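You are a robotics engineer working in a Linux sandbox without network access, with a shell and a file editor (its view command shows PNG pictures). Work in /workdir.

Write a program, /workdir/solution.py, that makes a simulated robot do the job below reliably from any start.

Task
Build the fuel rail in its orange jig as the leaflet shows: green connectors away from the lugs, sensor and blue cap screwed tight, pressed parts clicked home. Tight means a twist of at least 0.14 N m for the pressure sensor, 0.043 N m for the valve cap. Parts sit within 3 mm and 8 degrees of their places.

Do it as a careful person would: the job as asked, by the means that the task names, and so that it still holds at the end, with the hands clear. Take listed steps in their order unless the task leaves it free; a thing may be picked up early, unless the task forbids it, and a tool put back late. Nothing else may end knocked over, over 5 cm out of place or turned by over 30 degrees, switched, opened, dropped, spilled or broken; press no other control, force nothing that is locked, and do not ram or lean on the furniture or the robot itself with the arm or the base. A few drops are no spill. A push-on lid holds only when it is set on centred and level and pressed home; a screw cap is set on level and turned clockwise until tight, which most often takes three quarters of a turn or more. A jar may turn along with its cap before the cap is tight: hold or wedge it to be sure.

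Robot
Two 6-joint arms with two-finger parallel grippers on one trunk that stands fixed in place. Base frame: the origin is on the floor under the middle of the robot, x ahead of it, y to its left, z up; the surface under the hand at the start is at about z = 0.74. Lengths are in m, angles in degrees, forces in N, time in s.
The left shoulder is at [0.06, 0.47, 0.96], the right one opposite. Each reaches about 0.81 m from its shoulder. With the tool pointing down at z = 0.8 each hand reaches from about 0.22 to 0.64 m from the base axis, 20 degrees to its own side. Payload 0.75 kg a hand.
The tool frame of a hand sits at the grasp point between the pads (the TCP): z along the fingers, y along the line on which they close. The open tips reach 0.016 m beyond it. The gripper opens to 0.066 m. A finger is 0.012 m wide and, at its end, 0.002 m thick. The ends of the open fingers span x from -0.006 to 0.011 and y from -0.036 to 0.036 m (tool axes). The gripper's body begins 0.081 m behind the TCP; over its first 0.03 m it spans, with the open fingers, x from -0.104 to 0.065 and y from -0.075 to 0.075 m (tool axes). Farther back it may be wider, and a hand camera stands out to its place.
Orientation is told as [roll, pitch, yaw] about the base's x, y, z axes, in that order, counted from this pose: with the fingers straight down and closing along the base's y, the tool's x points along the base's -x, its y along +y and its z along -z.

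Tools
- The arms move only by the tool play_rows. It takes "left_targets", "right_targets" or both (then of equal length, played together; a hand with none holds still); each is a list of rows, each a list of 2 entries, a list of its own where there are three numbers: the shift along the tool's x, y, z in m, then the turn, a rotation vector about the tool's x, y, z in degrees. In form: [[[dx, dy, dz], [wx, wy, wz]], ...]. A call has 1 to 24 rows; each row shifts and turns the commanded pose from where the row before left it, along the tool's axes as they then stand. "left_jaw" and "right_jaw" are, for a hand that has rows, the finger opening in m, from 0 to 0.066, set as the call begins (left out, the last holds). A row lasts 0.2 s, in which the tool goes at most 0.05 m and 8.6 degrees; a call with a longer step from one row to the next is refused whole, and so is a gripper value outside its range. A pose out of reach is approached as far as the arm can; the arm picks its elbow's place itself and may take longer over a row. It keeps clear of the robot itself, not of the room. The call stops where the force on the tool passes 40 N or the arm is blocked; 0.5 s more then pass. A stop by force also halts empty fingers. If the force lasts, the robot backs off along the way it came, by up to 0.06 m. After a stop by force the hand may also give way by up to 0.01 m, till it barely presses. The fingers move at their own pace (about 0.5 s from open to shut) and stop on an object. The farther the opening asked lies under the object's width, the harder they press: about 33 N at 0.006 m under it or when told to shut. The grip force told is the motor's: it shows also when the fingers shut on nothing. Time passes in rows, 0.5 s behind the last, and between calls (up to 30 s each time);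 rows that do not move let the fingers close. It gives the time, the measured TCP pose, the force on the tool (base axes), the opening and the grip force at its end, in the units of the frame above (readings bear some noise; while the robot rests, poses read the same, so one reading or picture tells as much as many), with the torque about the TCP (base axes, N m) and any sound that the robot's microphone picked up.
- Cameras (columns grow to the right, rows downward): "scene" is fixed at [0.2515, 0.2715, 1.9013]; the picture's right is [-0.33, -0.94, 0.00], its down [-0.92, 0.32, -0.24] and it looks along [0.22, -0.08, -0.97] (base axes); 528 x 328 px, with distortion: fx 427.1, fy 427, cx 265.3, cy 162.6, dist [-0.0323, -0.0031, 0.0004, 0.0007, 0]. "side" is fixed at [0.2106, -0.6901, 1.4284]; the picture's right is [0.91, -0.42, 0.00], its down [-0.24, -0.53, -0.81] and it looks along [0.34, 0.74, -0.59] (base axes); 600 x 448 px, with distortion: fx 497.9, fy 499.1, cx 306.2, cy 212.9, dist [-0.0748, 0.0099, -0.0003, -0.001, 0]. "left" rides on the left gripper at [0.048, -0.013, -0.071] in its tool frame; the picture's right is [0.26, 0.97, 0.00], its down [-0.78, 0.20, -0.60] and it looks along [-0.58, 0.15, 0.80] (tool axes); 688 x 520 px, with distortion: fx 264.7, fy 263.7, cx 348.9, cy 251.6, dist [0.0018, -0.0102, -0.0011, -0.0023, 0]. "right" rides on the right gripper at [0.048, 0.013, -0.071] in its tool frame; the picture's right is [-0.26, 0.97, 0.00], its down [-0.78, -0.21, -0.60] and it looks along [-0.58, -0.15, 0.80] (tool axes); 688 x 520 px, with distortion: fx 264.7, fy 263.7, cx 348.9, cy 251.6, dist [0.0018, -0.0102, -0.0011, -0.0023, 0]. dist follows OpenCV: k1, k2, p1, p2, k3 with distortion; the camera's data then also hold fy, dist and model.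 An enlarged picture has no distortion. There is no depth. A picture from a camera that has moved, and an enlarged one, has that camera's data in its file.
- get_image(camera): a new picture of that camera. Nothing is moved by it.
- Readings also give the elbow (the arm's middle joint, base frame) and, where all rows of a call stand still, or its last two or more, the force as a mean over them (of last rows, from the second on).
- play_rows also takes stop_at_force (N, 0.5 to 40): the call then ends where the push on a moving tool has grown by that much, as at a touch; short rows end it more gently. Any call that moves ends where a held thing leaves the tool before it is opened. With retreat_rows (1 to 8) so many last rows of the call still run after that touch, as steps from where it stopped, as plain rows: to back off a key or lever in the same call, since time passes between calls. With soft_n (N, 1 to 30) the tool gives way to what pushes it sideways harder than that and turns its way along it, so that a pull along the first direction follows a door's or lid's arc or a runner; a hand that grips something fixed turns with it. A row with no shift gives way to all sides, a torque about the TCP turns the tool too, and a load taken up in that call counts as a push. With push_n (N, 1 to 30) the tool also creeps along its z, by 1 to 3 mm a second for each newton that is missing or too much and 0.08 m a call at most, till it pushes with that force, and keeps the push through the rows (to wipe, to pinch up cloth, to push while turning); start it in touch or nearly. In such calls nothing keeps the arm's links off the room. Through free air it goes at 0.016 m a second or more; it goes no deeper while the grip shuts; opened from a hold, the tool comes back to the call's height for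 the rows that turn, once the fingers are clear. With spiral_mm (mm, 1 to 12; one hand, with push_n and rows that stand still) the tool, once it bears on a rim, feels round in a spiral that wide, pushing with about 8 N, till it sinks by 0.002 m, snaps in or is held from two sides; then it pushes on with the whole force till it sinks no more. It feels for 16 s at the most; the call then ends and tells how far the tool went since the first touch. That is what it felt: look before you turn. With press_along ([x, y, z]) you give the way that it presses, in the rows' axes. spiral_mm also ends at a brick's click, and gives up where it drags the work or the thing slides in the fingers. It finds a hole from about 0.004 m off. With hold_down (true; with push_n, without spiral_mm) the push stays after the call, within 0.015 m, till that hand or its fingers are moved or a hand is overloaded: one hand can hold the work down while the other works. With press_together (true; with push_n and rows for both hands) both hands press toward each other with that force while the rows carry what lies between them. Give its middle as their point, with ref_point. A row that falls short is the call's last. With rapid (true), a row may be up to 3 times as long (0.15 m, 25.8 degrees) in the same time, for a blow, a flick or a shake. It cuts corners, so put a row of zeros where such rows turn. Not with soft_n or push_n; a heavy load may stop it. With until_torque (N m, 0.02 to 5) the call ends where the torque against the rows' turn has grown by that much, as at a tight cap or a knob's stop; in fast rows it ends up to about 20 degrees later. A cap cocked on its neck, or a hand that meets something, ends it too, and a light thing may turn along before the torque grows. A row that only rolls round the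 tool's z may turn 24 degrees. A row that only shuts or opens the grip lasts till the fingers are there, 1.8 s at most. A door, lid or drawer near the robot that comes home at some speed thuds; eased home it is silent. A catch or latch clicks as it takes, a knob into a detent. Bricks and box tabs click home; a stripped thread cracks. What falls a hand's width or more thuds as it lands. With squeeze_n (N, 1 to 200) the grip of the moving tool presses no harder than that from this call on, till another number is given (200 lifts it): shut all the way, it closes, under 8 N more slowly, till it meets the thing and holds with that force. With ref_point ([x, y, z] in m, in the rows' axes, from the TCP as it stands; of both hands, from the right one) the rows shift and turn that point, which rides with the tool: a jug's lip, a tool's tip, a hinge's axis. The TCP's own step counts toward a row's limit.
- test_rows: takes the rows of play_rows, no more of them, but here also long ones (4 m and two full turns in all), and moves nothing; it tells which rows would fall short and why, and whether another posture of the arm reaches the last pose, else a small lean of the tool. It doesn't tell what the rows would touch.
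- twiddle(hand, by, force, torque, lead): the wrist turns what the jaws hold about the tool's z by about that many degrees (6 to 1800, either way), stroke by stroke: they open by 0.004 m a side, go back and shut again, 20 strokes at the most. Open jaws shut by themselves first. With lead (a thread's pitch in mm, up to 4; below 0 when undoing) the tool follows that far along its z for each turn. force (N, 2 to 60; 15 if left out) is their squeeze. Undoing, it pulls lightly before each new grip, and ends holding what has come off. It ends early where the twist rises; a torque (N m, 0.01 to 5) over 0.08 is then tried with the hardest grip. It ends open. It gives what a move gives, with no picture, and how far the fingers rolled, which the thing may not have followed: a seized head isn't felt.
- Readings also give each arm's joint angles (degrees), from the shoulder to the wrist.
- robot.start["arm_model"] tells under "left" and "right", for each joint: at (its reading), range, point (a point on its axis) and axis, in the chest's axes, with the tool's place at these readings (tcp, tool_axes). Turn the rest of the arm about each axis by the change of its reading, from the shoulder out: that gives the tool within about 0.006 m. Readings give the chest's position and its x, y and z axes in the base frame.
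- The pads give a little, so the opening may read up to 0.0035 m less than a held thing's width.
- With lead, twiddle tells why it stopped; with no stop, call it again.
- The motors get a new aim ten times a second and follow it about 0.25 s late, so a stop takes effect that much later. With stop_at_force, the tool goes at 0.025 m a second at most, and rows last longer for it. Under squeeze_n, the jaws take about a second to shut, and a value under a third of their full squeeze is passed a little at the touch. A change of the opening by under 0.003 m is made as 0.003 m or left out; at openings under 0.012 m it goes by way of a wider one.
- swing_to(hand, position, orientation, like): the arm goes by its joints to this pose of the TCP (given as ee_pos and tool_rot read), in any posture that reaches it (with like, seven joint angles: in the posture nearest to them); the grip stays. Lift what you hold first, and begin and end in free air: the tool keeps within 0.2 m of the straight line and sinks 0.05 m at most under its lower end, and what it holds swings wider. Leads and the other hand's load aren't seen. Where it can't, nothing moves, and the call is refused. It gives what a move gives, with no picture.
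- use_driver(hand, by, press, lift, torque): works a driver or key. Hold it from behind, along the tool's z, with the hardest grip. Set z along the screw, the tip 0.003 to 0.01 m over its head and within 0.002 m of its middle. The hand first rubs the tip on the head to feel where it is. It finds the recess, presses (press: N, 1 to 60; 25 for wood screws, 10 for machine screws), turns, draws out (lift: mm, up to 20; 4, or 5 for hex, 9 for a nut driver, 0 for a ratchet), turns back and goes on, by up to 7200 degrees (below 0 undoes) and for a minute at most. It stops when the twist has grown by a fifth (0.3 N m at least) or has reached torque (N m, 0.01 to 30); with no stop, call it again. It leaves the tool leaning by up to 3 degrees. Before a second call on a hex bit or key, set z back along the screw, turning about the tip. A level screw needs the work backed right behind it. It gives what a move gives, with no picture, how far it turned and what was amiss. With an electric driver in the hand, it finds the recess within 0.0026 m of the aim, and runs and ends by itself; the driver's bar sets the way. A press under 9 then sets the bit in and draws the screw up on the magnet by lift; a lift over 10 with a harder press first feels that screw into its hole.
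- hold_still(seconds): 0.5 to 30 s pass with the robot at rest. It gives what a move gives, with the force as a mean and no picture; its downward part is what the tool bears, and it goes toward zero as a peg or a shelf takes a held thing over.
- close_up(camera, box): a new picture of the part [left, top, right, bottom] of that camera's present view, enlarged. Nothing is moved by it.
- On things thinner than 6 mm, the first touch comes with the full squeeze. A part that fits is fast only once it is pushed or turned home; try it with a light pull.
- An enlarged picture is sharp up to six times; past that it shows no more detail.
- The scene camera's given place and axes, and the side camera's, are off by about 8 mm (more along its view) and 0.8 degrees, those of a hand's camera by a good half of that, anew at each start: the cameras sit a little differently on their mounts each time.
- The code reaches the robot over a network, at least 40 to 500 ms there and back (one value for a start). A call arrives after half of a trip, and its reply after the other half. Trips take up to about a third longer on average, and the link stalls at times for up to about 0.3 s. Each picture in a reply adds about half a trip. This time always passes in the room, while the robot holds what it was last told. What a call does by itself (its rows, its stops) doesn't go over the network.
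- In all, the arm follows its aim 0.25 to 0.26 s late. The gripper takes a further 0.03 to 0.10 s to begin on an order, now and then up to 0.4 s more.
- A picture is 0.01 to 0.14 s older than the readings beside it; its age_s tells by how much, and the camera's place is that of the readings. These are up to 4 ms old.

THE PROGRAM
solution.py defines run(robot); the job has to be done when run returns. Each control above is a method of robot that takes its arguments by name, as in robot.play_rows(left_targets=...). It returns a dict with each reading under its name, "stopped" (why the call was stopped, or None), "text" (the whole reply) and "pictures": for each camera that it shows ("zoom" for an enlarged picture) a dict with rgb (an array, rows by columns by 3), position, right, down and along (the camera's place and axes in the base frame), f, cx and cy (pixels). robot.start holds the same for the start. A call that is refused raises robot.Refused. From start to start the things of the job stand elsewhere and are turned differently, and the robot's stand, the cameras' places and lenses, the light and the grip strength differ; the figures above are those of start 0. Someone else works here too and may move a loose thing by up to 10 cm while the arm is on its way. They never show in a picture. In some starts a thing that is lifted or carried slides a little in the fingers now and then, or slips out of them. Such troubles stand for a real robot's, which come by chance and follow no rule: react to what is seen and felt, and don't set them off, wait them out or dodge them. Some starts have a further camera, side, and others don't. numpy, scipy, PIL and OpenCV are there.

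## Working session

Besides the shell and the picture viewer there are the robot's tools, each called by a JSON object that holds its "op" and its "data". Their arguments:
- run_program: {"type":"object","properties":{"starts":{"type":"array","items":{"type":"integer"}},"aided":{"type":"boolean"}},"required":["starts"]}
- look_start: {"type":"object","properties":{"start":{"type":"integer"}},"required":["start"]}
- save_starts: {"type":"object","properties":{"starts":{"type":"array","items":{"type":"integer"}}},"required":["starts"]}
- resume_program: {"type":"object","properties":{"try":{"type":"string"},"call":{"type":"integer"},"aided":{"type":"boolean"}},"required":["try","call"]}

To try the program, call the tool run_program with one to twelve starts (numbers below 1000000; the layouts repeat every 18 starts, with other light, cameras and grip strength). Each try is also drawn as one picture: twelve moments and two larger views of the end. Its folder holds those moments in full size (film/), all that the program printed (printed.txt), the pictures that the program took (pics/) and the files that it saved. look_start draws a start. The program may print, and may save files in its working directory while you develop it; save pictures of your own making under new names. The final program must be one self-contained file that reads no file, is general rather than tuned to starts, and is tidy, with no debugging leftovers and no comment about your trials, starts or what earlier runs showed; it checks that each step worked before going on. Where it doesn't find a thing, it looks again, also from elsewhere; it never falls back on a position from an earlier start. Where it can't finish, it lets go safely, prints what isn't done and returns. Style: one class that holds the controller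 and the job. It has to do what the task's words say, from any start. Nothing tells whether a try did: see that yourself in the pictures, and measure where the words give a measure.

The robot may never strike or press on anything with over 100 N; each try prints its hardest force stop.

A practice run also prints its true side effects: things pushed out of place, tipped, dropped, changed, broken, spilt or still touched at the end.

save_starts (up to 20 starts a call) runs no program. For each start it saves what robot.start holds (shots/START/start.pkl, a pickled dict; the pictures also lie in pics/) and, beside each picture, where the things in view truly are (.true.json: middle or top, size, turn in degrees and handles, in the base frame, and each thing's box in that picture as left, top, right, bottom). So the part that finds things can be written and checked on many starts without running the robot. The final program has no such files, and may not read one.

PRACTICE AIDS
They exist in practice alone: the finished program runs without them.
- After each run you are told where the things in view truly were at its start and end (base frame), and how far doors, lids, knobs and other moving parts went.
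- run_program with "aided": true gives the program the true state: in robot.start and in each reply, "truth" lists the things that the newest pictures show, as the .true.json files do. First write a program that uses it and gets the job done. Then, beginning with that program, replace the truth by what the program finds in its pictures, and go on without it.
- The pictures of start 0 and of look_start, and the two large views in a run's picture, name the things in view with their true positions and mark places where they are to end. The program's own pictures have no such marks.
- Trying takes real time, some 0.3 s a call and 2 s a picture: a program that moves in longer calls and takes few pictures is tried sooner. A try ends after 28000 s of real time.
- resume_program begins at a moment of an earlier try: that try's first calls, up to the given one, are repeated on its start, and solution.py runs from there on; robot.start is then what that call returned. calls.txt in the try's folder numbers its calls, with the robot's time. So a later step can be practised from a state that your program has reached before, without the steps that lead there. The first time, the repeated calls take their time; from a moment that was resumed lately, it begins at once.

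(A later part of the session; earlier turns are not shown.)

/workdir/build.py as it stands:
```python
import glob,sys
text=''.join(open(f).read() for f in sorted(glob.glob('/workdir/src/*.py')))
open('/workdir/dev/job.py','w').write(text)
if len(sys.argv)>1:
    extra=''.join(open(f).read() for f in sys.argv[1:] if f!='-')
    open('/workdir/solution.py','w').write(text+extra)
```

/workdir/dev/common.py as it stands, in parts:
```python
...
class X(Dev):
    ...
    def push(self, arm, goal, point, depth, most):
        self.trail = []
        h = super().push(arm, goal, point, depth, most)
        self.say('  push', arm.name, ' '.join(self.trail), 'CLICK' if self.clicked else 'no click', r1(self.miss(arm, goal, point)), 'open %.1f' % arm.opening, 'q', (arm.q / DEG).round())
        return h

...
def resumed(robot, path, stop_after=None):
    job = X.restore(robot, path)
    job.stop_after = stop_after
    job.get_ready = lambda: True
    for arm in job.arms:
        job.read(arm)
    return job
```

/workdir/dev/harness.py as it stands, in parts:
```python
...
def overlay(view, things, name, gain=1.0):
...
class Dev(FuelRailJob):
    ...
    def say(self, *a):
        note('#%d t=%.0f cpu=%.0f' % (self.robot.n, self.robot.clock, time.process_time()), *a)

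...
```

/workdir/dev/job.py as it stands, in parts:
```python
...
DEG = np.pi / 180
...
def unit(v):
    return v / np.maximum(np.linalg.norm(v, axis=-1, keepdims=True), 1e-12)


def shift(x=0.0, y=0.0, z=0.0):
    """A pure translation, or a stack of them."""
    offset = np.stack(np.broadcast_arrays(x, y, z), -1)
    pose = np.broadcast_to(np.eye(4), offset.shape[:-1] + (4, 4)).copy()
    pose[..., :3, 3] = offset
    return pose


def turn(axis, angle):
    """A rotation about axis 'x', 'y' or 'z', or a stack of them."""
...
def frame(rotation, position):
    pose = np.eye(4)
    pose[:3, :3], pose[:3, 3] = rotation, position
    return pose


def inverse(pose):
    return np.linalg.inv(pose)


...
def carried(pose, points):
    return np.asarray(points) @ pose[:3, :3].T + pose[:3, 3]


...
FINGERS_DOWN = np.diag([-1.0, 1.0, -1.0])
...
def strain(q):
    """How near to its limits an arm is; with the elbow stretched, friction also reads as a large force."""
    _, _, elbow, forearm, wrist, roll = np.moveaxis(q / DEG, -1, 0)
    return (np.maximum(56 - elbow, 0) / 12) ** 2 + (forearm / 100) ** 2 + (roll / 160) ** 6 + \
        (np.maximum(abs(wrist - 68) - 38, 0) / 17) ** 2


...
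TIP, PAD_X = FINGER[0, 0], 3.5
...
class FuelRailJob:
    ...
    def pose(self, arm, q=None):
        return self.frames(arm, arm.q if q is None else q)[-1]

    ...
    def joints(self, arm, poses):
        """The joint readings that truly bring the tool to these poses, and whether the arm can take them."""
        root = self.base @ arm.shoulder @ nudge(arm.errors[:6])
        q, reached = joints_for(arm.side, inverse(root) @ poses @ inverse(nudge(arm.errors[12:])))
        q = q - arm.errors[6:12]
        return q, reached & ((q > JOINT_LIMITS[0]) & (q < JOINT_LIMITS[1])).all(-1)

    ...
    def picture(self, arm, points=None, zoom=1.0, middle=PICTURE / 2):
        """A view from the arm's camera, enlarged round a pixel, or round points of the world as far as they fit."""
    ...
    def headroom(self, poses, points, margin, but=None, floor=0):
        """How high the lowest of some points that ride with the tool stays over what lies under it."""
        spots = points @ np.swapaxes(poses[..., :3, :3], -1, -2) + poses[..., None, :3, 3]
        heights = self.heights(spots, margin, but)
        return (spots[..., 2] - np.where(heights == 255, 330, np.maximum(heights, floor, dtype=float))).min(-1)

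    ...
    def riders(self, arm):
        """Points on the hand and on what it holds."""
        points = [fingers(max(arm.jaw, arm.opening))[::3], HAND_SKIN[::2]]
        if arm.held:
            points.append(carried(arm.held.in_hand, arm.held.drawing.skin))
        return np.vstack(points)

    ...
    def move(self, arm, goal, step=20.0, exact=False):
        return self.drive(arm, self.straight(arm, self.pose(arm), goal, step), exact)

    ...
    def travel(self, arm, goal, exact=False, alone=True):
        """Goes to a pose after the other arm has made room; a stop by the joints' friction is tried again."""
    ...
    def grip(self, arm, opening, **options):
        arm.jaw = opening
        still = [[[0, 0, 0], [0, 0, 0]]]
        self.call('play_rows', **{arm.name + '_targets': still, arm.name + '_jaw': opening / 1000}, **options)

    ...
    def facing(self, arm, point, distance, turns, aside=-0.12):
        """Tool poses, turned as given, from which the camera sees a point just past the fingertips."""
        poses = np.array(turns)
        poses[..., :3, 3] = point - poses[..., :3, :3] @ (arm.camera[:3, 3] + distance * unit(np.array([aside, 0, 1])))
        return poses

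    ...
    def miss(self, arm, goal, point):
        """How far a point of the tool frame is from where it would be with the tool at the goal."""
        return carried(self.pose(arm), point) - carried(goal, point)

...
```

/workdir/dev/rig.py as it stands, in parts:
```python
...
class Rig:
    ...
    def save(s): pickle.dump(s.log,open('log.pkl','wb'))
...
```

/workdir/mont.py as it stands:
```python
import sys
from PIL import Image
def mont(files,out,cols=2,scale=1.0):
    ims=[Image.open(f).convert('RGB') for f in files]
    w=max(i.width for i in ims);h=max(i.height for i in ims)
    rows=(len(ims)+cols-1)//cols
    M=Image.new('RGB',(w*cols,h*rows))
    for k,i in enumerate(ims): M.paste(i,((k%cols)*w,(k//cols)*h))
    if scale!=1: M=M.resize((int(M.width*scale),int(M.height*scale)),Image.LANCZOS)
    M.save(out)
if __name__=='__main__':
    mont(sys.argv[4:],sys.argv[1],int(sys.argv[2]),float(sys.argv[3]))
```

View /workdir/runs/034_start0/film.png

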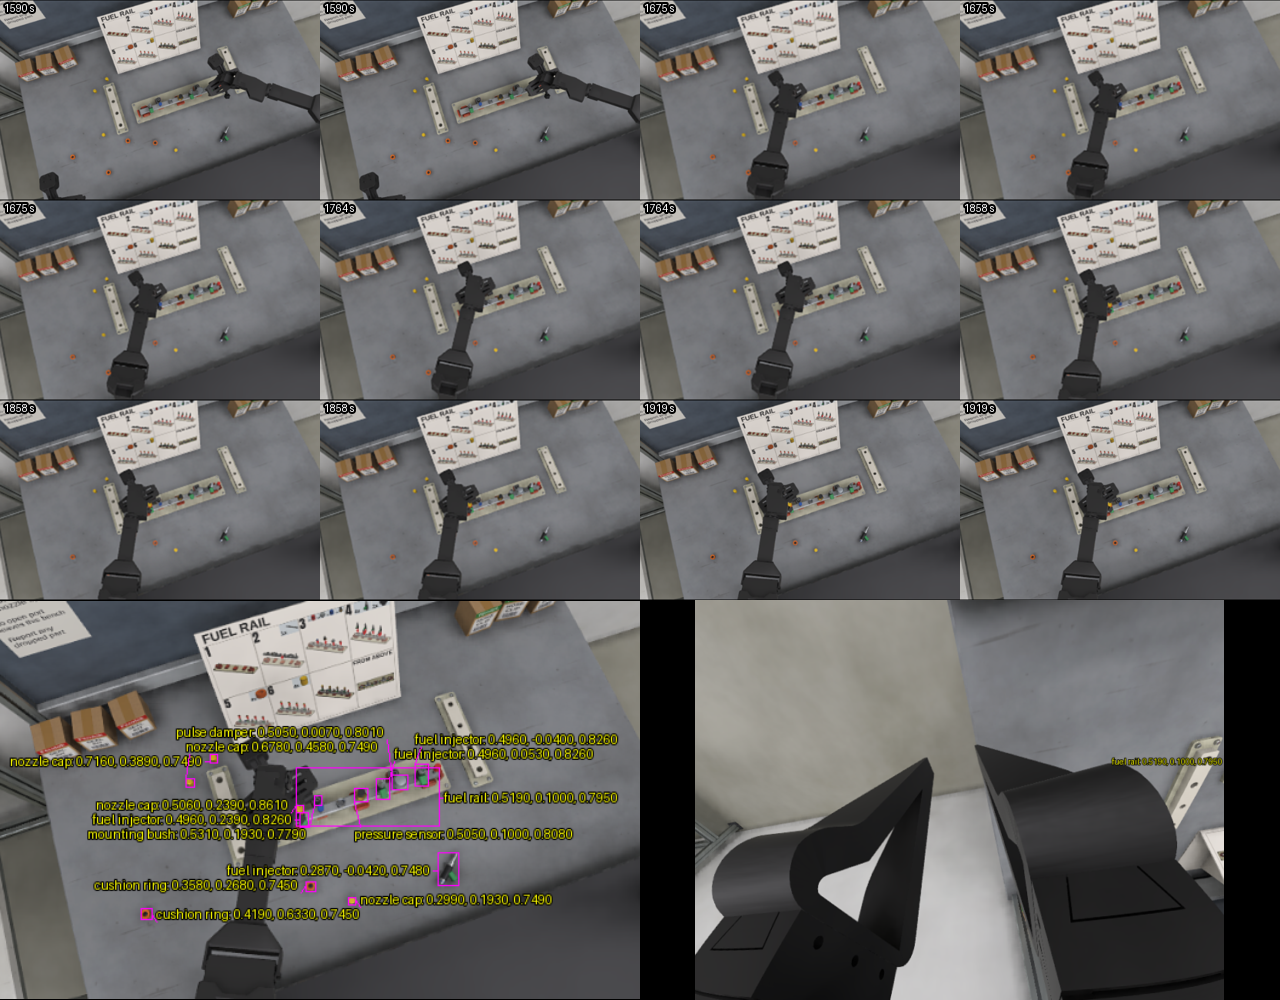

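```bash
cd /workdir; python3 mont.py tmp/m.png 5 0.4 tmp/z*.png; python3 - <<'E'
from PIL import Image
a=Image.open('/workdir/runs/002_start0/pics/005_zoom.png').convert('RGB').crop((110,220,340,390)).resize((920,680),Image.LANCZOS)
b=Image.open('/workdir/runs/002_start0/pics/004_zoom.png').convert('RGB').crop((150,130,680,460)).resize((1060,660),Image.LANCZOS)
W=Image.new('RGB',(1980,680)); W.paste(a,(0,0)); W.paste(b,(920,0)); W.save('/workdir/tmp/a.png')
E
```

```text
(no output)
```

View /workdir/tmp/a.png

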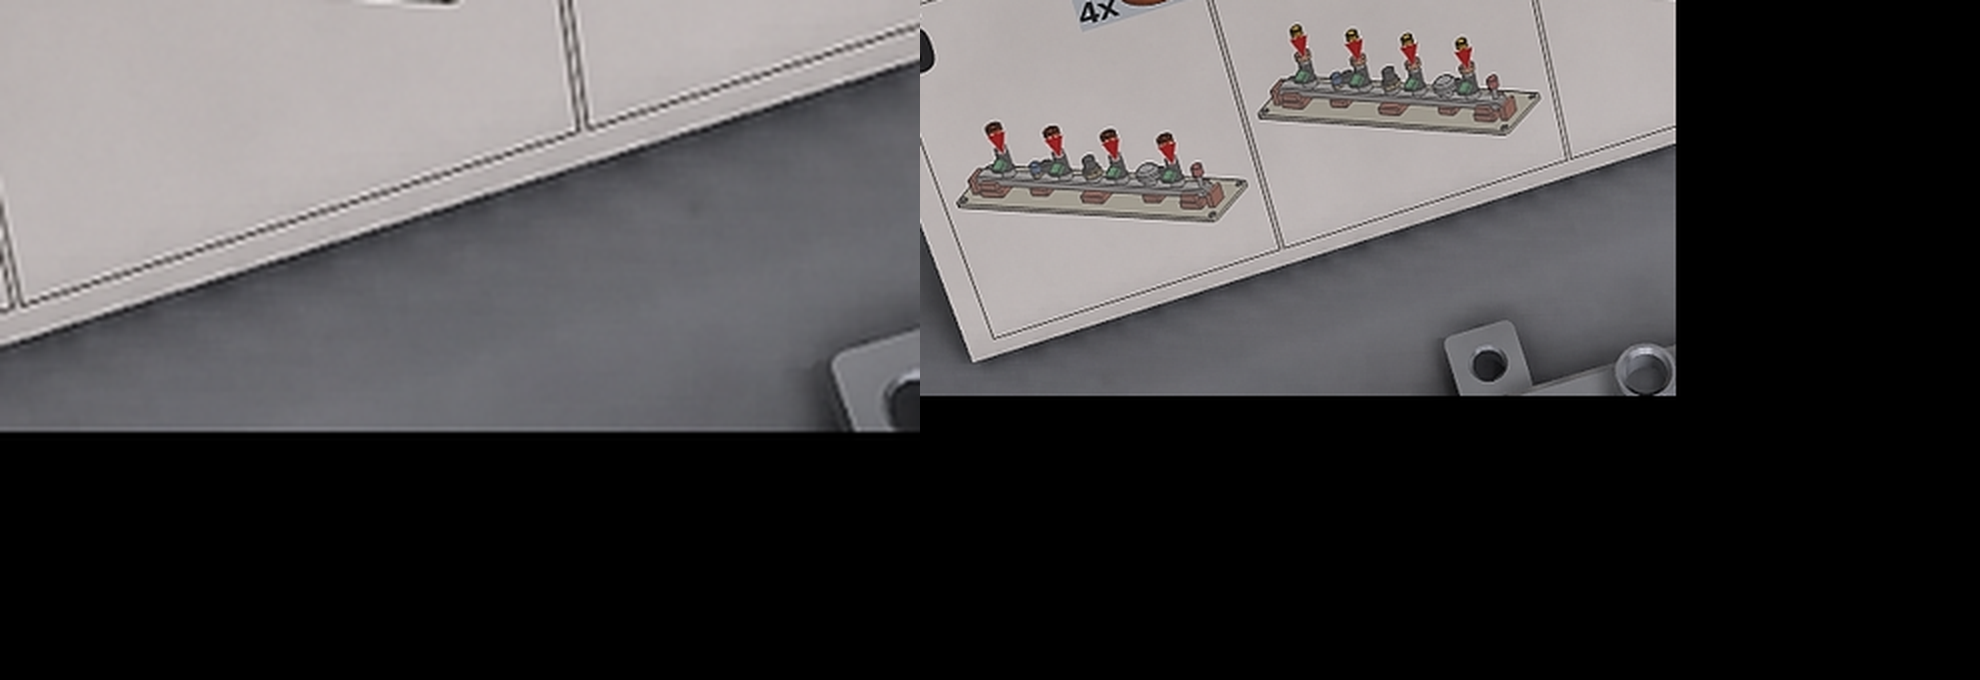

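View /workdir/tmp/m.png

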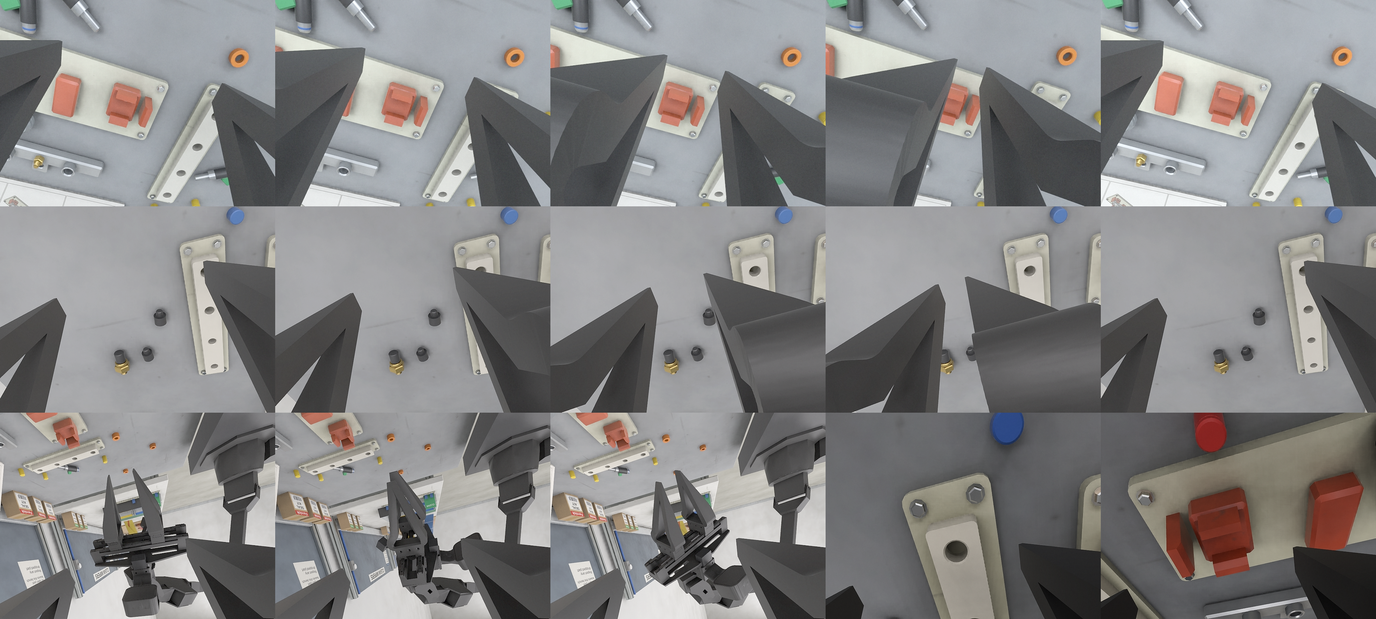

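```bash
cd /workdir; python3 - <<'E'
from PIL import Image
import glob
for f in sorted(glob.glob('runs/002_start0/pics/*_zoom.png')): print(f, Image.open(f).size)
E
ls runs/005_start0 runs/003* runs/004* | head -60
```

```text
runs/002_start0/pics/001_zoom.png (528, 328)
runs/002_start0/pics/002_zoom.png (528, 328)
runs/002_start0/pics/003_zoom.png (528, 328)
runs/002_start0/pics/004_zoom.png (528, 328)
runs/002_start0/pics/005_zoom.png (528, 328)
runs/002_start0/pics/006_zoom.png (528, 328)
runs/002_start0/pics/007_zoom.png (528, 328)
runs/002_start0/pics/008_zoom.png (600, 447)
runs/002_start0/pics/009_zoom.png (600, 447)
runs/002_start0/pics/010_zoom.png (600, 447)
runs/002_start0/pics/012_zoom.png (688, 516)
runs/002_start0/pics/013_zoom.png (688, 516)
runs/003_start0:
calls.txt
film
film.png
pics
printed.txt
solution.py

runs/004_start0:
calls.txt
film
film.png
log.pkl
pics
printed.txt
solution.py

runs/004_start1:
calls.txt
film
film.png
log.pkl
pics
printed.txt
solution.py

runs/004_start2:
calls.txt
film
film.png
log.pkl
pics
printed.txt
solution.py

runs/005_start0:
calls.txt
film
film.png
log.pkl
pics
printed.txt
solution.py
```

```bash
cd /workdir; cat > dev/exp10.py <<'E'


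def trial(robot):
    job = resumed(robot, '/workdir/runs/033_start0/state0800.pkl', 'nozzle cap')
    step = job.steps[11]
    arm = job.arms[0]
    part = arm.held
    seat = job.pose(arm) @ part.in_hand
    seat = shift(*seat[:2, 3], step.seat[2, 3]) @ turn('z', np.arctan2(seat[1, 0], seat[0, 0]))
    job.grip(arm, 28)
    job.move(arm, shift(z=8) @ seat @ inverse(part.in_hand), 3, True)
    job.move(arm, seat @ inverse(part.in_hand), 3, True)
    job.grip(arm, 0, squeeze_n=200)
    job.push(arm, seat @ inverse(arm.held.in_hand), arm.held.in_hand[:3, 3], step.depth, 22)
    job.grip(arm, 0, squeeze_n=4)
    job.move(arm, shift(z=10) @ seat @ inverse(part.in_hand), 2, True)
    v = job.picture(arm, carried(job.pose(arm), (PAD_X, 0, 11)), 3)
    overlay(v, [], 'pulled.jpg')
    job.say(arm.opening, job.miss(arm, seat @ inverse(part.in_hand), part.in_hand[:3, 3]))
    job.grip(arm, 30)
    job.move(arm, shift(z=60) @ job.pose(arm), 10)
    overlay(job.picture(arm, seat[:3, 3], 4), [], 'left.jpg')
    arm.held = None
    job.grip(arm, 66)
    spot = carried(job.base, (790, 60, 790))
    lean, heading, yaw = job.rng.uniform((20 * DEG, -np.pi, -np.pi), (70 * DEG, np.pi, np.pi), (3000, 3)).T
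    turns = turn('z', heading) @ turn('x', lean) @ turn('z', yaw) @ frame(FINGERS_DOWN, 0)
    poses = job.facing(arm, spot, 230, turns, -0.35)
    q, ok = job.joints(arm, poses)
    ok &= job.headroom(poses, job.riders(arm), 20) > 15
    sight = unit(spot - (poses @ arm.camera)[:, :3, 3])
    cost = np.where(ok, strain(q) * 0.1 + np.linalg.norm(sight - (0, 0.7, -0.7), axis=1), np.inf)
    job.travel(arm, poses[cost.argmin()])
    overlay(job.picture(arm), [], 'wide.jpg')
    for i, x in enumerate((-80, -40, 0, 40)):
        overlay(job.picture(arm, spot + (x, 0, 0), 5), [], 'leaf%d.jpg' % i)
E
python3 build.py dev/harness.py dev/common.py dev/exp10.py
```

```text
(no output)
```

{"op": "resume_program", "data": {"try": "033_start0", "call": 800}}

```text
start 0: the program ran to its end; ended at 1688 s after 29 calls; force stops 0; side effects: none; picture: runs/035_start0/film.png
truly, at the start (base frame, m): fuel rail middle [0.651, 0.078, 0.769], turned -92.0 degrees; cushion ring middle [0.419, 0.633, 0.745], turned -69.0 degrees; nozzle cap middle [0.299, 0.193, 0.749], turned 174.0 degrees; cushion ring middle [0.304, 0.501, 0.745], turned -59.0 degrees; nozzle cap middle [0.716, 0.389, 0.749], turned -104.0 degrees; cushion ring middle [0.407, 0.381, 0.745], turned 162.0 degrees; nozzle cap middle [0.467, 0.475, 0.749], turned -146.0 degrees; cushion ring middle [0.358, 0.268, 0.745], turned 109.0 degrees; nozzle cap middle [0.678, 0.458, 0.749], turned 116.0 degrees; fuel injector middle [0.4, 0.186, 0.748], turned 147.0 degrees; fuel injector middle [0.495, 0.054, 0.756], turned 116.0 degrees; fuel injector middle [0.597, 0.461, 0.748], turned 35.0 degrees; fuel injector middle [0.419, 0.126, 0.748], turned -84.0 degrees; pressure sensor middle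 [0.621, -0.342, 0.752], turned -95.0 degrees; pulse damper middle [0.577, 0.14, 0.756], turned -104.0 degrees; mounting bush middle [0.612, -0.294, 0.749], turned -178.0 degrees
truly, at the end (base frame, m): fuel rail middle [0.519, 0.1, 0.795], turned -90.0 degrees; cushion ring middle [0.419, 0.633, 0.745], turned -69.0 degrees; nozzle cap middle [0.299, 0.193, 0.749], turned 174.0 degrees; cushion ring middle [0.304, 0.501, 0.745], turned -59.0 degrees; nozzle cap middle [0.716, 0.389, 0.749], turned -104.0 degrees; cushion ring middle [0.505, 0.239, 0.847], turned 163.0 degrees; nozzle cap middle [0.467, 0.475, 0.749], turned -146.0 degrees; cushion ring middle [0.358, 0.268, 0.745], turned 109.0 degrees; nozzle cap middle [0.678, 0.458, 0.749], turned 116.0 degrees; fuel injector middle [0.496, 0.053, 0.826], turned -87.0 degrees; fuel injector middle [0.495, 0.239, 0.826], turned -90.0 degrees; fuel injector middle [0.287, -0.042, 0.748], turned 41.0 degrees; fuel injector middle [0.496, -0.04, 0.826], turned -88.0 degrees; pressure sensor middle [0.505, 0.1, 0.808], turned 157.0 degrees; pulse damper middle [0.505, 0.007, 0.801], turned -75.0 degrees; mounting bush middle [0.531, 0.193, 0.779], turned -171.0 degrees
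```

```bash
cd /workdir; cut -c1-260 runs/035_start0/log.txt; cd runs/035_start0; python3 ../../mont.py ../../tmp/m.png 3 0.75 pulled.jpg left.jpg wide.jpg leaf*.jpg
```

```text
#815 t=1669 cpu=1   push left at [-0.1  1.   0.2] 3:-0.0 5:0.0 7:-0.1 9:-0.1 12:-0.2 15:-0.2 18:-0.2 21:-0.3 no click [-0.1  0.7 -0.1] open 19.5 q [28. 36. 75. -3. 69. 40.]
#819 t=1674 cpu=1 20.2 [ 0.13  0.92 11.12]
```

View /workdir/tmp/m.png

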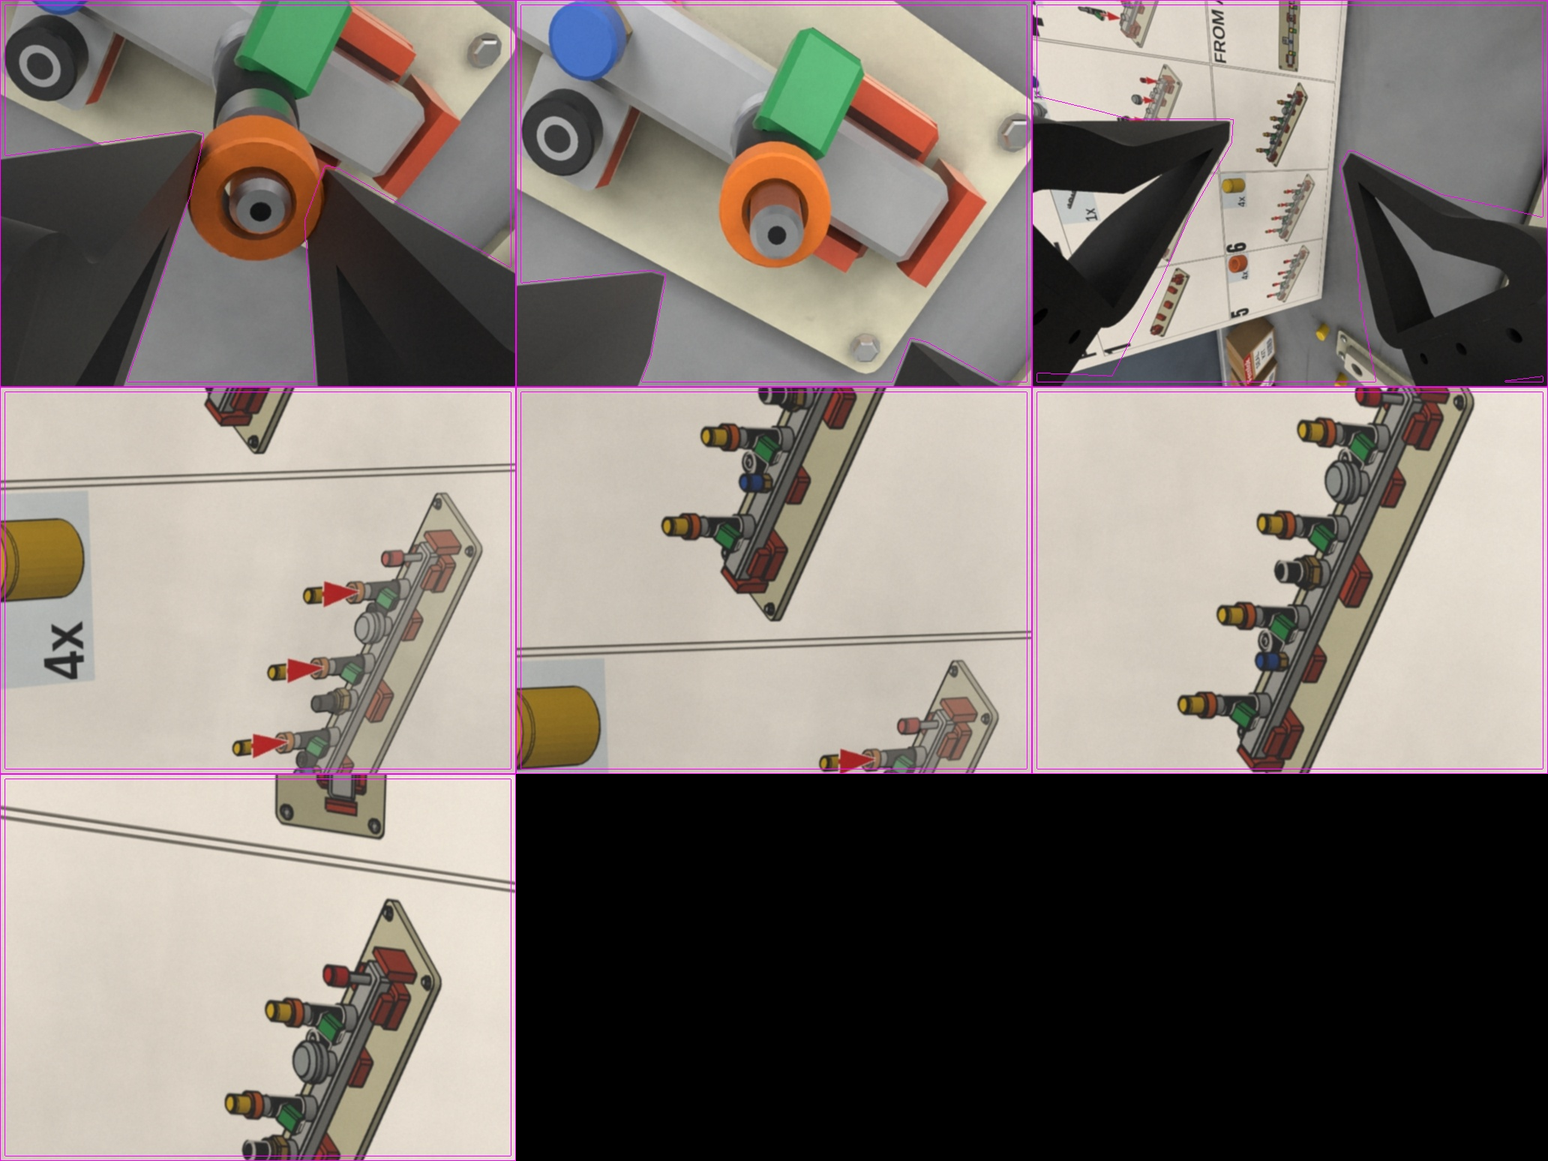

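{"op": "run_program", "data": {"starts": [0,1,2,3,4,5]}}

```text
start 0: the program ran to its end; ended at 1124 s after 493 calls; force stops 0; side effects: none; picture: runs/036_start0/film.png
truly, at the start (base frame, m): fuel rail middle [0.651, 0.078, 0.769], turned -92.0 degrees; cushion ring middle [0.419, 0.633, 0.745], turned -69.0 degrees; nozzle cap middle [0.299, 0.193, 0.749], turned 174.0 degrees; cushion ring middle [0.304, 0.501, 0.745], turned -59.0 degrees; nozzle cap middle [0.716, 0.389, 0.749], turned -104.0 degrees; cushion ring middle [0.407, 0.381, 0.745], turned 162.0 degrees; nozzle cap middle [0.467, 0.475, 0.749], turned -146.0 degrees; cushion ring middle [0.358, 0.268, 0.745], turned 109.0 degrees; nozzle cap middle [0.678, 0.458, 0.749], turned 116.0 degrees; fuel injector middle [0.4, 0.186, 0.748], turned 147.0 degrees; fuel injector middle [0.495, 0.054, 0.756], turned 116.0 degrees; fuel injector middle [0.597, 0.461, 0.748], turned 35.0 degrees; fuel injector middle [0.419, 0.126, 0.748], turned -84.0 degrees; pressure sensor middle [0.621, -0.342, 0.752], turned -95.0 degrees; pulse damper middle [0.577, 0.14, 0.756], turned -104.0 degrees; mounting bush middle [0.612, -0.294, 0.749], turned -178.0 degrees
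truly, at the end (base frame, m): fuel rail middle [0.518, 0.101, 0.795], turned -90.0 degrees; cushion ring middle [0.419, 0.633, 0.745], turned -69.0 degrees; nozzle cap middle [0.299, 0.193, 0.749], turned 174.0 degrees; cushion ring middle [0.304, 0.501, 0.745], turned -59.0 degrees; nozzle cap middle [0.716, 0.389, 0.749], turned -104.0 degrees; cushion ring middle [0.407, 0.381, 0.745], turned 162.0 degrees; nozzle cap middle [0.467, 0.475, 0.749], turned -146.0 degrees; cushion ring middle [0.358, 0.268, 0.745], turned 109.0 degrees; nozzle cap middle [0.678, 0.458, 0.749], turned 116.0 degrees; fuel injector middle [0.4, 0.186, 0.748], turned 147.0 degrees; fuel injector middle [0.393, 0.021, 0.748], turned 111.0 degrees; fuel injector middle [0.597, 0.461, 0.748], turned 35.0 degrees; fuel injector middle [0.419, 0.126, 0.748], turned -84.0 degrees; pressure sensor middle [0.505, 0.101, 0.808], turned -14.0 degrees; pulse damper middle [0.505, 0.008, 0.801], turned -74.0 degrees; mounting bush middle [0.698, -0.074, 0.749], turned 135.0 degrees
Not done: bush, injector, injector, injector, injector, ring, ring, ring, ring, nozzle cap, nozzle cap, nozzle cap, nozzle cap.

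start 1: the program ran to its end; ended at 1462 s after 695 calls; force stops 0; side effects: rail injector2 is still touched; picture: runs/036_start1/film.png
truly, at the start (base frame, m): fuel rail middle [0.61, -0.098, 0.769], turned -85.0 degrees; cushion ring middle [0.706, 0.337, 0.745], turned 21.0 degrees; nozzle cap middle [0.316, 0.298, 0.749], turned 48.0 degrees; cushion ring middle [0.346, 0.007, 0.745], turned -109.0 degrees; nozzle cap middle [0.442, 0.09, 0.749], turned 139.0 degrees; cushion ring middle [0.473, 0.275, 0.745], turned -174.0 degrees; nozzle cap middle [0.379, 0.223, 0.749], turned -84.0 degrees; cushion ring middle [0.601, 0.365, 0.745], turned -126.0 degrees; nozzle cap middle [0.578, 0.132, 0.749], turned 121.0 degrees; fuel injector middle [0.669, 0.14, 0.748], turned 49.0 degrees; fuel injector middle [0.651, 0.227, 0.751], turned 93.0 degrees; fuel injector middle [0.463, 0.396, 0.748], turned 53.0 degrees; fuel injector middle [0.615, 0.357, 0.756], turned -25.0 degrees; pressure sensor middle [0.456, -0.051, 0.755], turned 135.0 degrees; pulse damper middle [0.386, -0.077, 0.756], turned 119.0 degrees; mounting bush middle [0.468, -0.105, 0.757], turned -45.0 degrees
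truly, at the end (base frame, m): fuel rail middle [0.518, -0.1, 0.795], turned -90.0 degrees; cushion ring middle [0.706, 0.337, 0.745], turned 21.0 degrees; nozzle cap middle [0.316, 0.298, 0.749], turned 48.0 degrees; cushion ring middle [0.346, 0.007, 0.745], turned -109.0 degrees; nozzle cap middle [0.442, 0.09, 0.749], turned 139.0 degrees; cushion ring middle [0.473, 0.275, 0.745], turned -174.0 degrees; nozzle cap middle [0.379, 0.223, 0.749], turned -84.0 degrees; cushion ring middle [0.601, 0.365, 0.745], turned -127.0 degrees; nozzle cap middle [0.578, 0.132, 0.749], turned 121.0 degrees; fuel injector middle [0.495, -0.147, 0.826], turned -90.0 degrees; fuel injector middle [0.246, 0.589, 0.995], turned 39.0 degrees; fuel injector middle [0.495, 0.039, 0.826], turned -90.0 degrees; fuel injector middle [0.495, -0.054, 0.826], turned -89.0 degrees; pressure sensor middle [0.505, -0.1, 0.808], turned 0.0 degrees; pulse damper middle [0.505, -0.193, 0.801], turned 119.0 degrees; mounting bush middle [0.531, -0.007, 0.779], turned 115.0 degrees
Not done: injector, ring, ring, ring, ring, nozzle cap, nozzle cap, nozzle cap, nozzle cap.

start 2: the program ran to its end; ended at 1686 s after 851 calls; force stops 0; side effects: none; picture: runs/036_start2/film.png
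truly, at the start (base frame, m): fuel rail middle [0.322, -0.128, 0.769], turned 83.0 degrees; cushion ring middle [0.51, 0.439, 0.745], turned 75.0 degrees; nozzle cap middle [0.483, 0.305, 0.749], turned 152.0 degrees; cushion ring middle [0.376, 0.104, 0.745], turned 160.0 degrees; nozzle cap middle [0.544, 0.284, 0.749], turned 179.0 degrees; cushion ring middle [0.568, 0.39, 0.745], turned 162.0 degrees; nozzle cap middle [0.396, 0.183, 0.749], turned 133.0 degrees; cushion ring middle [0.647, 0.279, 0.745], turned -80.0 degrees; nozzle cap middle [0.616, 0.357, 0.749], turned 0.0 degrees; fuel injector middle [0.477, -0.069, 0.756], turned -174.0 degrees; fuel injector middle [0.46, 0.432, 0.748], turned -29.0 degrees; fuel injector middle [0.32, 0.215, 0.748], turned -167.0 degrees; fuel injector middle [0.521, 0.069, 0.754], turned -6.0 degrees; pressure sensor middle [0.512, -0.226, 0.76], turned 141.0 degrees; pulse damper middle [0.707, -0.382, 0.756], turned 86.0 degrees; mounting bush middle [0.462, 0.002, 0.757], turned -146.0 degrees
truly, at the end (base frame, m): fuel rail middle [0.469, -0.051, 0.795], turned -90.0 degrees; cushion ring middle [0.455, -0.004, 0.847], turned -134.0 degrees; nozzle cap middle [0.483, 0.305, 0.749], turned 152.0 degrees; cushion ring middle [0.455, -0.004, 0.857], turned 81.0 degrees; nozzle cap middle [0.544, 0.284, 0.749], turned 179.0 degrees; cushion ring middle [0.456, 0.088, 0.847], turned 179.0 degrees; nozzle cap middle [0.396, 0.183, 0.749], turned 133.0 degrees; cushion ring middle [0.647, 0.279, 0.745], turned -80.0 degrees; nozzle cap middle [0.616, 0.357, 0.749], turned 0.0 degrees; fuel injector middle [0.446, 0.089, 0.826], turned -90.0 degrees; fuel injector middle [0.446, -0.004, 0.826], turned -91.0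 degrees; fuel injector middle [0.445, -0.097, 0.826], turned -90.0 degrees; fuel injector middle [0.445, -0.19, 0.826], turned -90.0 degrees; pressure sensor middle [0.455, -0.051, 0.808], turned 165.0 degrees; pulse damper middle [0.455, -0.144, 0.801], turned -13.0 degrees; mounting bush middle [0.481, 0.042, 0.779], turned 172.0 degrees
Not done: ring, ring, ring, nozzle cap, nozzle cap, nozzle cap, nozzle cap.

start 3: the program ran to its end; ended at 1144 s after 572 calls; force stops 0; side effects: none; picture: runs/036_start3/film.png
truly, at the start (base frame, m): fuel rail middle [0.6, -0.099, 0.769], turned -94.0 degrees; cushion ring middle [0.288, 0.002, 0.745], turned -7.0 degrees; nozzle cap middle [0.495, 0.335, 0.749], turned 33.0 degrees; cushion ring middle [0.606, 0.286, 0.745], turned 96.0 degrees; nozzle cap middle [0.672, 0.248, 0.749], turned -31.0 degrees; cushion ring middle [0.339, 0.253, 0.745], turned 99.0 degrees; nozzle cap middle [0.273, 0.199, 0.749], turned 138.0 degrees; cushion ring middle [0.515, 0.184, 0.745], turned 116.0 degrees; nozzle cap middle [0.428, 0.228, 0.749], turned 83.0 degrees; fuel injector middle [0.648, 0.18, 0.752], turned 78.0 degrees; fuel injector middle [0.437, -0.097, 0.756], turned -75.0 degrees; fuel injector middle [0.433, 0.084, 0.751], turned 7.0 degrees; fuel injector middle [0.719, 0.274, 0.748], turned 103.0 degrees; pressure sensor middle [0.513, -0.614, 0.752], turned 62.0 degrees; pulse damper middle [0.358, -0.392, 0.756], turned -144.0 degrees; mounting bush middle [0.553, -0.268, 0.749], turned 151.0 degrees
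truly, at the end (base frame, m): fuel rail middle [0.468, -0.15, 0.795], turned -90.0 degrees; cushion ring middle [0.289, 0.002, 0.745], turned -8.0 degrees; nozzle cap middle [0.495, 0.335, 0.749], turned 33.0 degrees; cushion ring middle [0.606, 0.286, 0.745], turned 96.0 degrees; nozzle cap middle [0.672, 0.248, 0.749], turned -31.0 degrees; cushion ring middle [0.339, 0.253, 0.745], turned 99.0 degrees; nozzle cap middle [0.273, 0.199, 0.749], turned 138.0 degrees; cushion ring middle [0.515, 0.184, 0.745], turned 116.0 degrees; nozzle cap middle [0.428, 0.228, 0.749], turned 83.0 degrees; fuel injector middle [0.648, 0.18, 0.752], turned 78.0 degrees; fuel injector middle [0.266, -0.025, 0.748], turned -129.0 degrees; fuel injector middle [0.433, 0.084, 0.751], turned 7.0 degrees; fuel injector middle [0.719, 0.274, 0.748], turned 103.0 degrees; pressure sensor middle [0.455, -0.15, 0.808], turned -77.0 degrees; pulse damper middle [0.455, -0.243, 0.801], turned -158.0 degrees; mounting bush middle [0.578, -0.331, 0.749], turned 96.0 degrees
Not done: bush, injector, injector, injector, injector, ring, ring, ring, ring, nozzle cap, nozzle cap, nozzle cap, nozzle cap.

start 4: the program ran to its end; ended at 362 s after 198 calls; force stops 0; side effects: none; picture: runs/036_start4/film.png
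truly, at the start (base frame, m): fuel rail middle [0.588, -0.15, 0.769], turned -90.0 degrees; cushion ring middle [0.614, 0.252, 0.745], turned -27.0 degrees; nozzle cap middle [0.392, 0.042, 0.749], turned -83.0 degrees; cushion ring middle [0.442, 0.302, 0.745], turned -33.0 degrees; nozzle cap middle [0.53, 0.056, 0.749], turned -133.0 degrees; cushion ring middle [0.534, -0.204, 0.745], turned 10.0 degrees; nozzle cap middle [0.341, -0.085, 0.749], turned 35.0 degrees; cushion ring middle [0.68, 0.161, 0.745], turned 154.0 degrees; nozzle cap middle [0.278, 0.077, 0.749], turned 150.0 degrees; fuel injector middle [0.442, 0.06, 0.759], turned 87.0 degrees; fuel injector middle [0.689, 0.31, 0.748], turned -67.0 degrees; fuel injector middle [0.511, 0.279, 0.748], turned 56.0 degrees; fuel injector middle [0.675, 0.135, 0.748], turned 25.0 degrees; pressure sensor middle [0.491, -0.322, 0.76], turned -10.0 degrees; pulse damper middle [0.66, -0.423, 0.756], turned 160.0 degrees; mounting bush middle [0.448, -0.55, 0.749], turned 71.0 degrees
truly, at the end (base frame, m): fuel rail middle [0.342, 0.168, 0.769], turned -94.0 degrees; cushion ring middle [0.614, 0.252, 0.745], turned -27.0 degrees; nozzle cap middle [0.392, 0.042, 0.749], turned -83.0 degrees; cushion ring middle [0.442, 0.302, 0.745], turned -33.0 degrees; nozzle cap middle [0.53, 0.056, 0.749], turned -133.0 degrees; cushion ring middle [0.534, -0.204, 0.745], turned 10.0 degrees; nozzle cap middle [0.341, -0.085, 0.749], turned 35.0 degrees; cushion ring middle [0.68, 0.161, 0.745], turned 154.0 degrees; nozzle cap middle [0.278, 0.077, 0.749], turned 150.0 degrees; fuel injector middle [0.442, 0.06, 0.759], turned 87.0 degrees; fuel injector middle [0.689, 0.31, 0.748], turned -67.0 degrees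; fuel injector middle [0.511, 0.279, 0.748], turned 56.0 degrees; fuel injector middle [0.675, 0.135, 0.748], turned 25.0 degrees; pressure sensor middle [0.491, -0.322, 0.76], turned -10.0 degrees; pulse damper middle [0.66, -0.423, 0.756], turned 160.0 degrees; mounting bush middle [0.448, -0.55, 0.749], turned 71.0 degrees
Not done: rail, inlet cap, damper, valve cap, sensor, bush, bush, injector, injector, injector, injector, ring, ring, ring, ring, nozzle cap, nozzle cap, nozzle cap, nozzle cap.

start 5: the program ran to its end; ended at 1391 s after 727 calls; force stops 0; side effects: none; picture: runs/036_start5/film.png
truly, at the start (base frame, m): fuel rail middle [0.66, 0.145, 0.769], turned -89.0 degrees; cushion ring middle [0.346, 0.194, 0.745], turned 117.0 degrees; nozzle cap middle [0.36, 0.453, 0.749], turned 93.0 degrees; cushion ring middle [0.284, 0.483, 0.745], turned 124.0 degrees; nozzle cap middle [0.427, 0.256, 0.749], turned -19.0 degrees; cushion ring middle [0.574, 0.038, 0.745], turned 4.0 degrees; nozzle cap middle [0.602, 0.254, 0.749], turned -172.0 degrees; cushion ring middle [0.378, 0.522, 0.745], turned 110.0 degrees; nozzle cap middle [0.525, 0.34, 0.749], turned -120.0 degrees; fuel injector middle [0.615, 0.446, 0.748], turned 127.0 degrees; fuel injector middle [0.613, 0.497, 0.748], turned -67.0 degrees; fuel injector middle [0.701, 0.545, 0.748], turned -60.0 degrees; fuel injector middle [0.699, 0.404, 0.751], turned 28.0 degrees; pressure sensor middle [0.41, 0.036, 0.752], turned -100.0 degrees; pulse damper middle [0.553, -0.059, 0.764], turned 43.0 degrees; mounting bush middle [0.421, -0.111, 0.749], turned 61.0 degrees
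truly, at the end (base frame, m): fuel rail middle [0.519, 0.1, 0.795], turned -90.0 degrees; cushion ring middle [0.505, 0.24, 0.847], turned 162.0 degrees; nozzle cap middle [0.36, 0.453, 0.749], turned 93.0 degrees; cushion ring middle [0.505, 0.054, 0.847], turned -140.0 degrees; nozzle cap middle [0.427, 0.256, 0.749], turned -19.0 degrees; cushion ring middle [0.574, 0.038, 0.745], turned 4.0 degrees; nozzle cap middle [0.602, 0.254, 0.749], turned -172.0 degrees; cushion ring middle [0.505, 0.147, 0.847], turned 87.0 degrees; nozzle cap middle [0.525, 0.34, 0.749], turned -120.0 degrees; fuel injector middle [0.496, 0.147, 0.826], turned -89.0 degrees; fuel injector middle [0.496, 0.24, 0.826], turned -90.0 degrees; fuel injector middle [0.496, 0.054, 0.826], turned -90.0 degrees; fuel injector middle [0.496, -0.039, 0.826], turned -90.0 degrees; pressure sensor middle [0.505, 0.1, 0.808], turned -165.0 degrees; pulse damper middle [0.505, 0.007, 0.801], turned 63.0 degrees; mounting bush middle [0.531, 0.007, 0.779], turned 78.0 degrees
Not done: ring, nozzle cap, nozzle cap, nozzle cap, nozzle cap.
```

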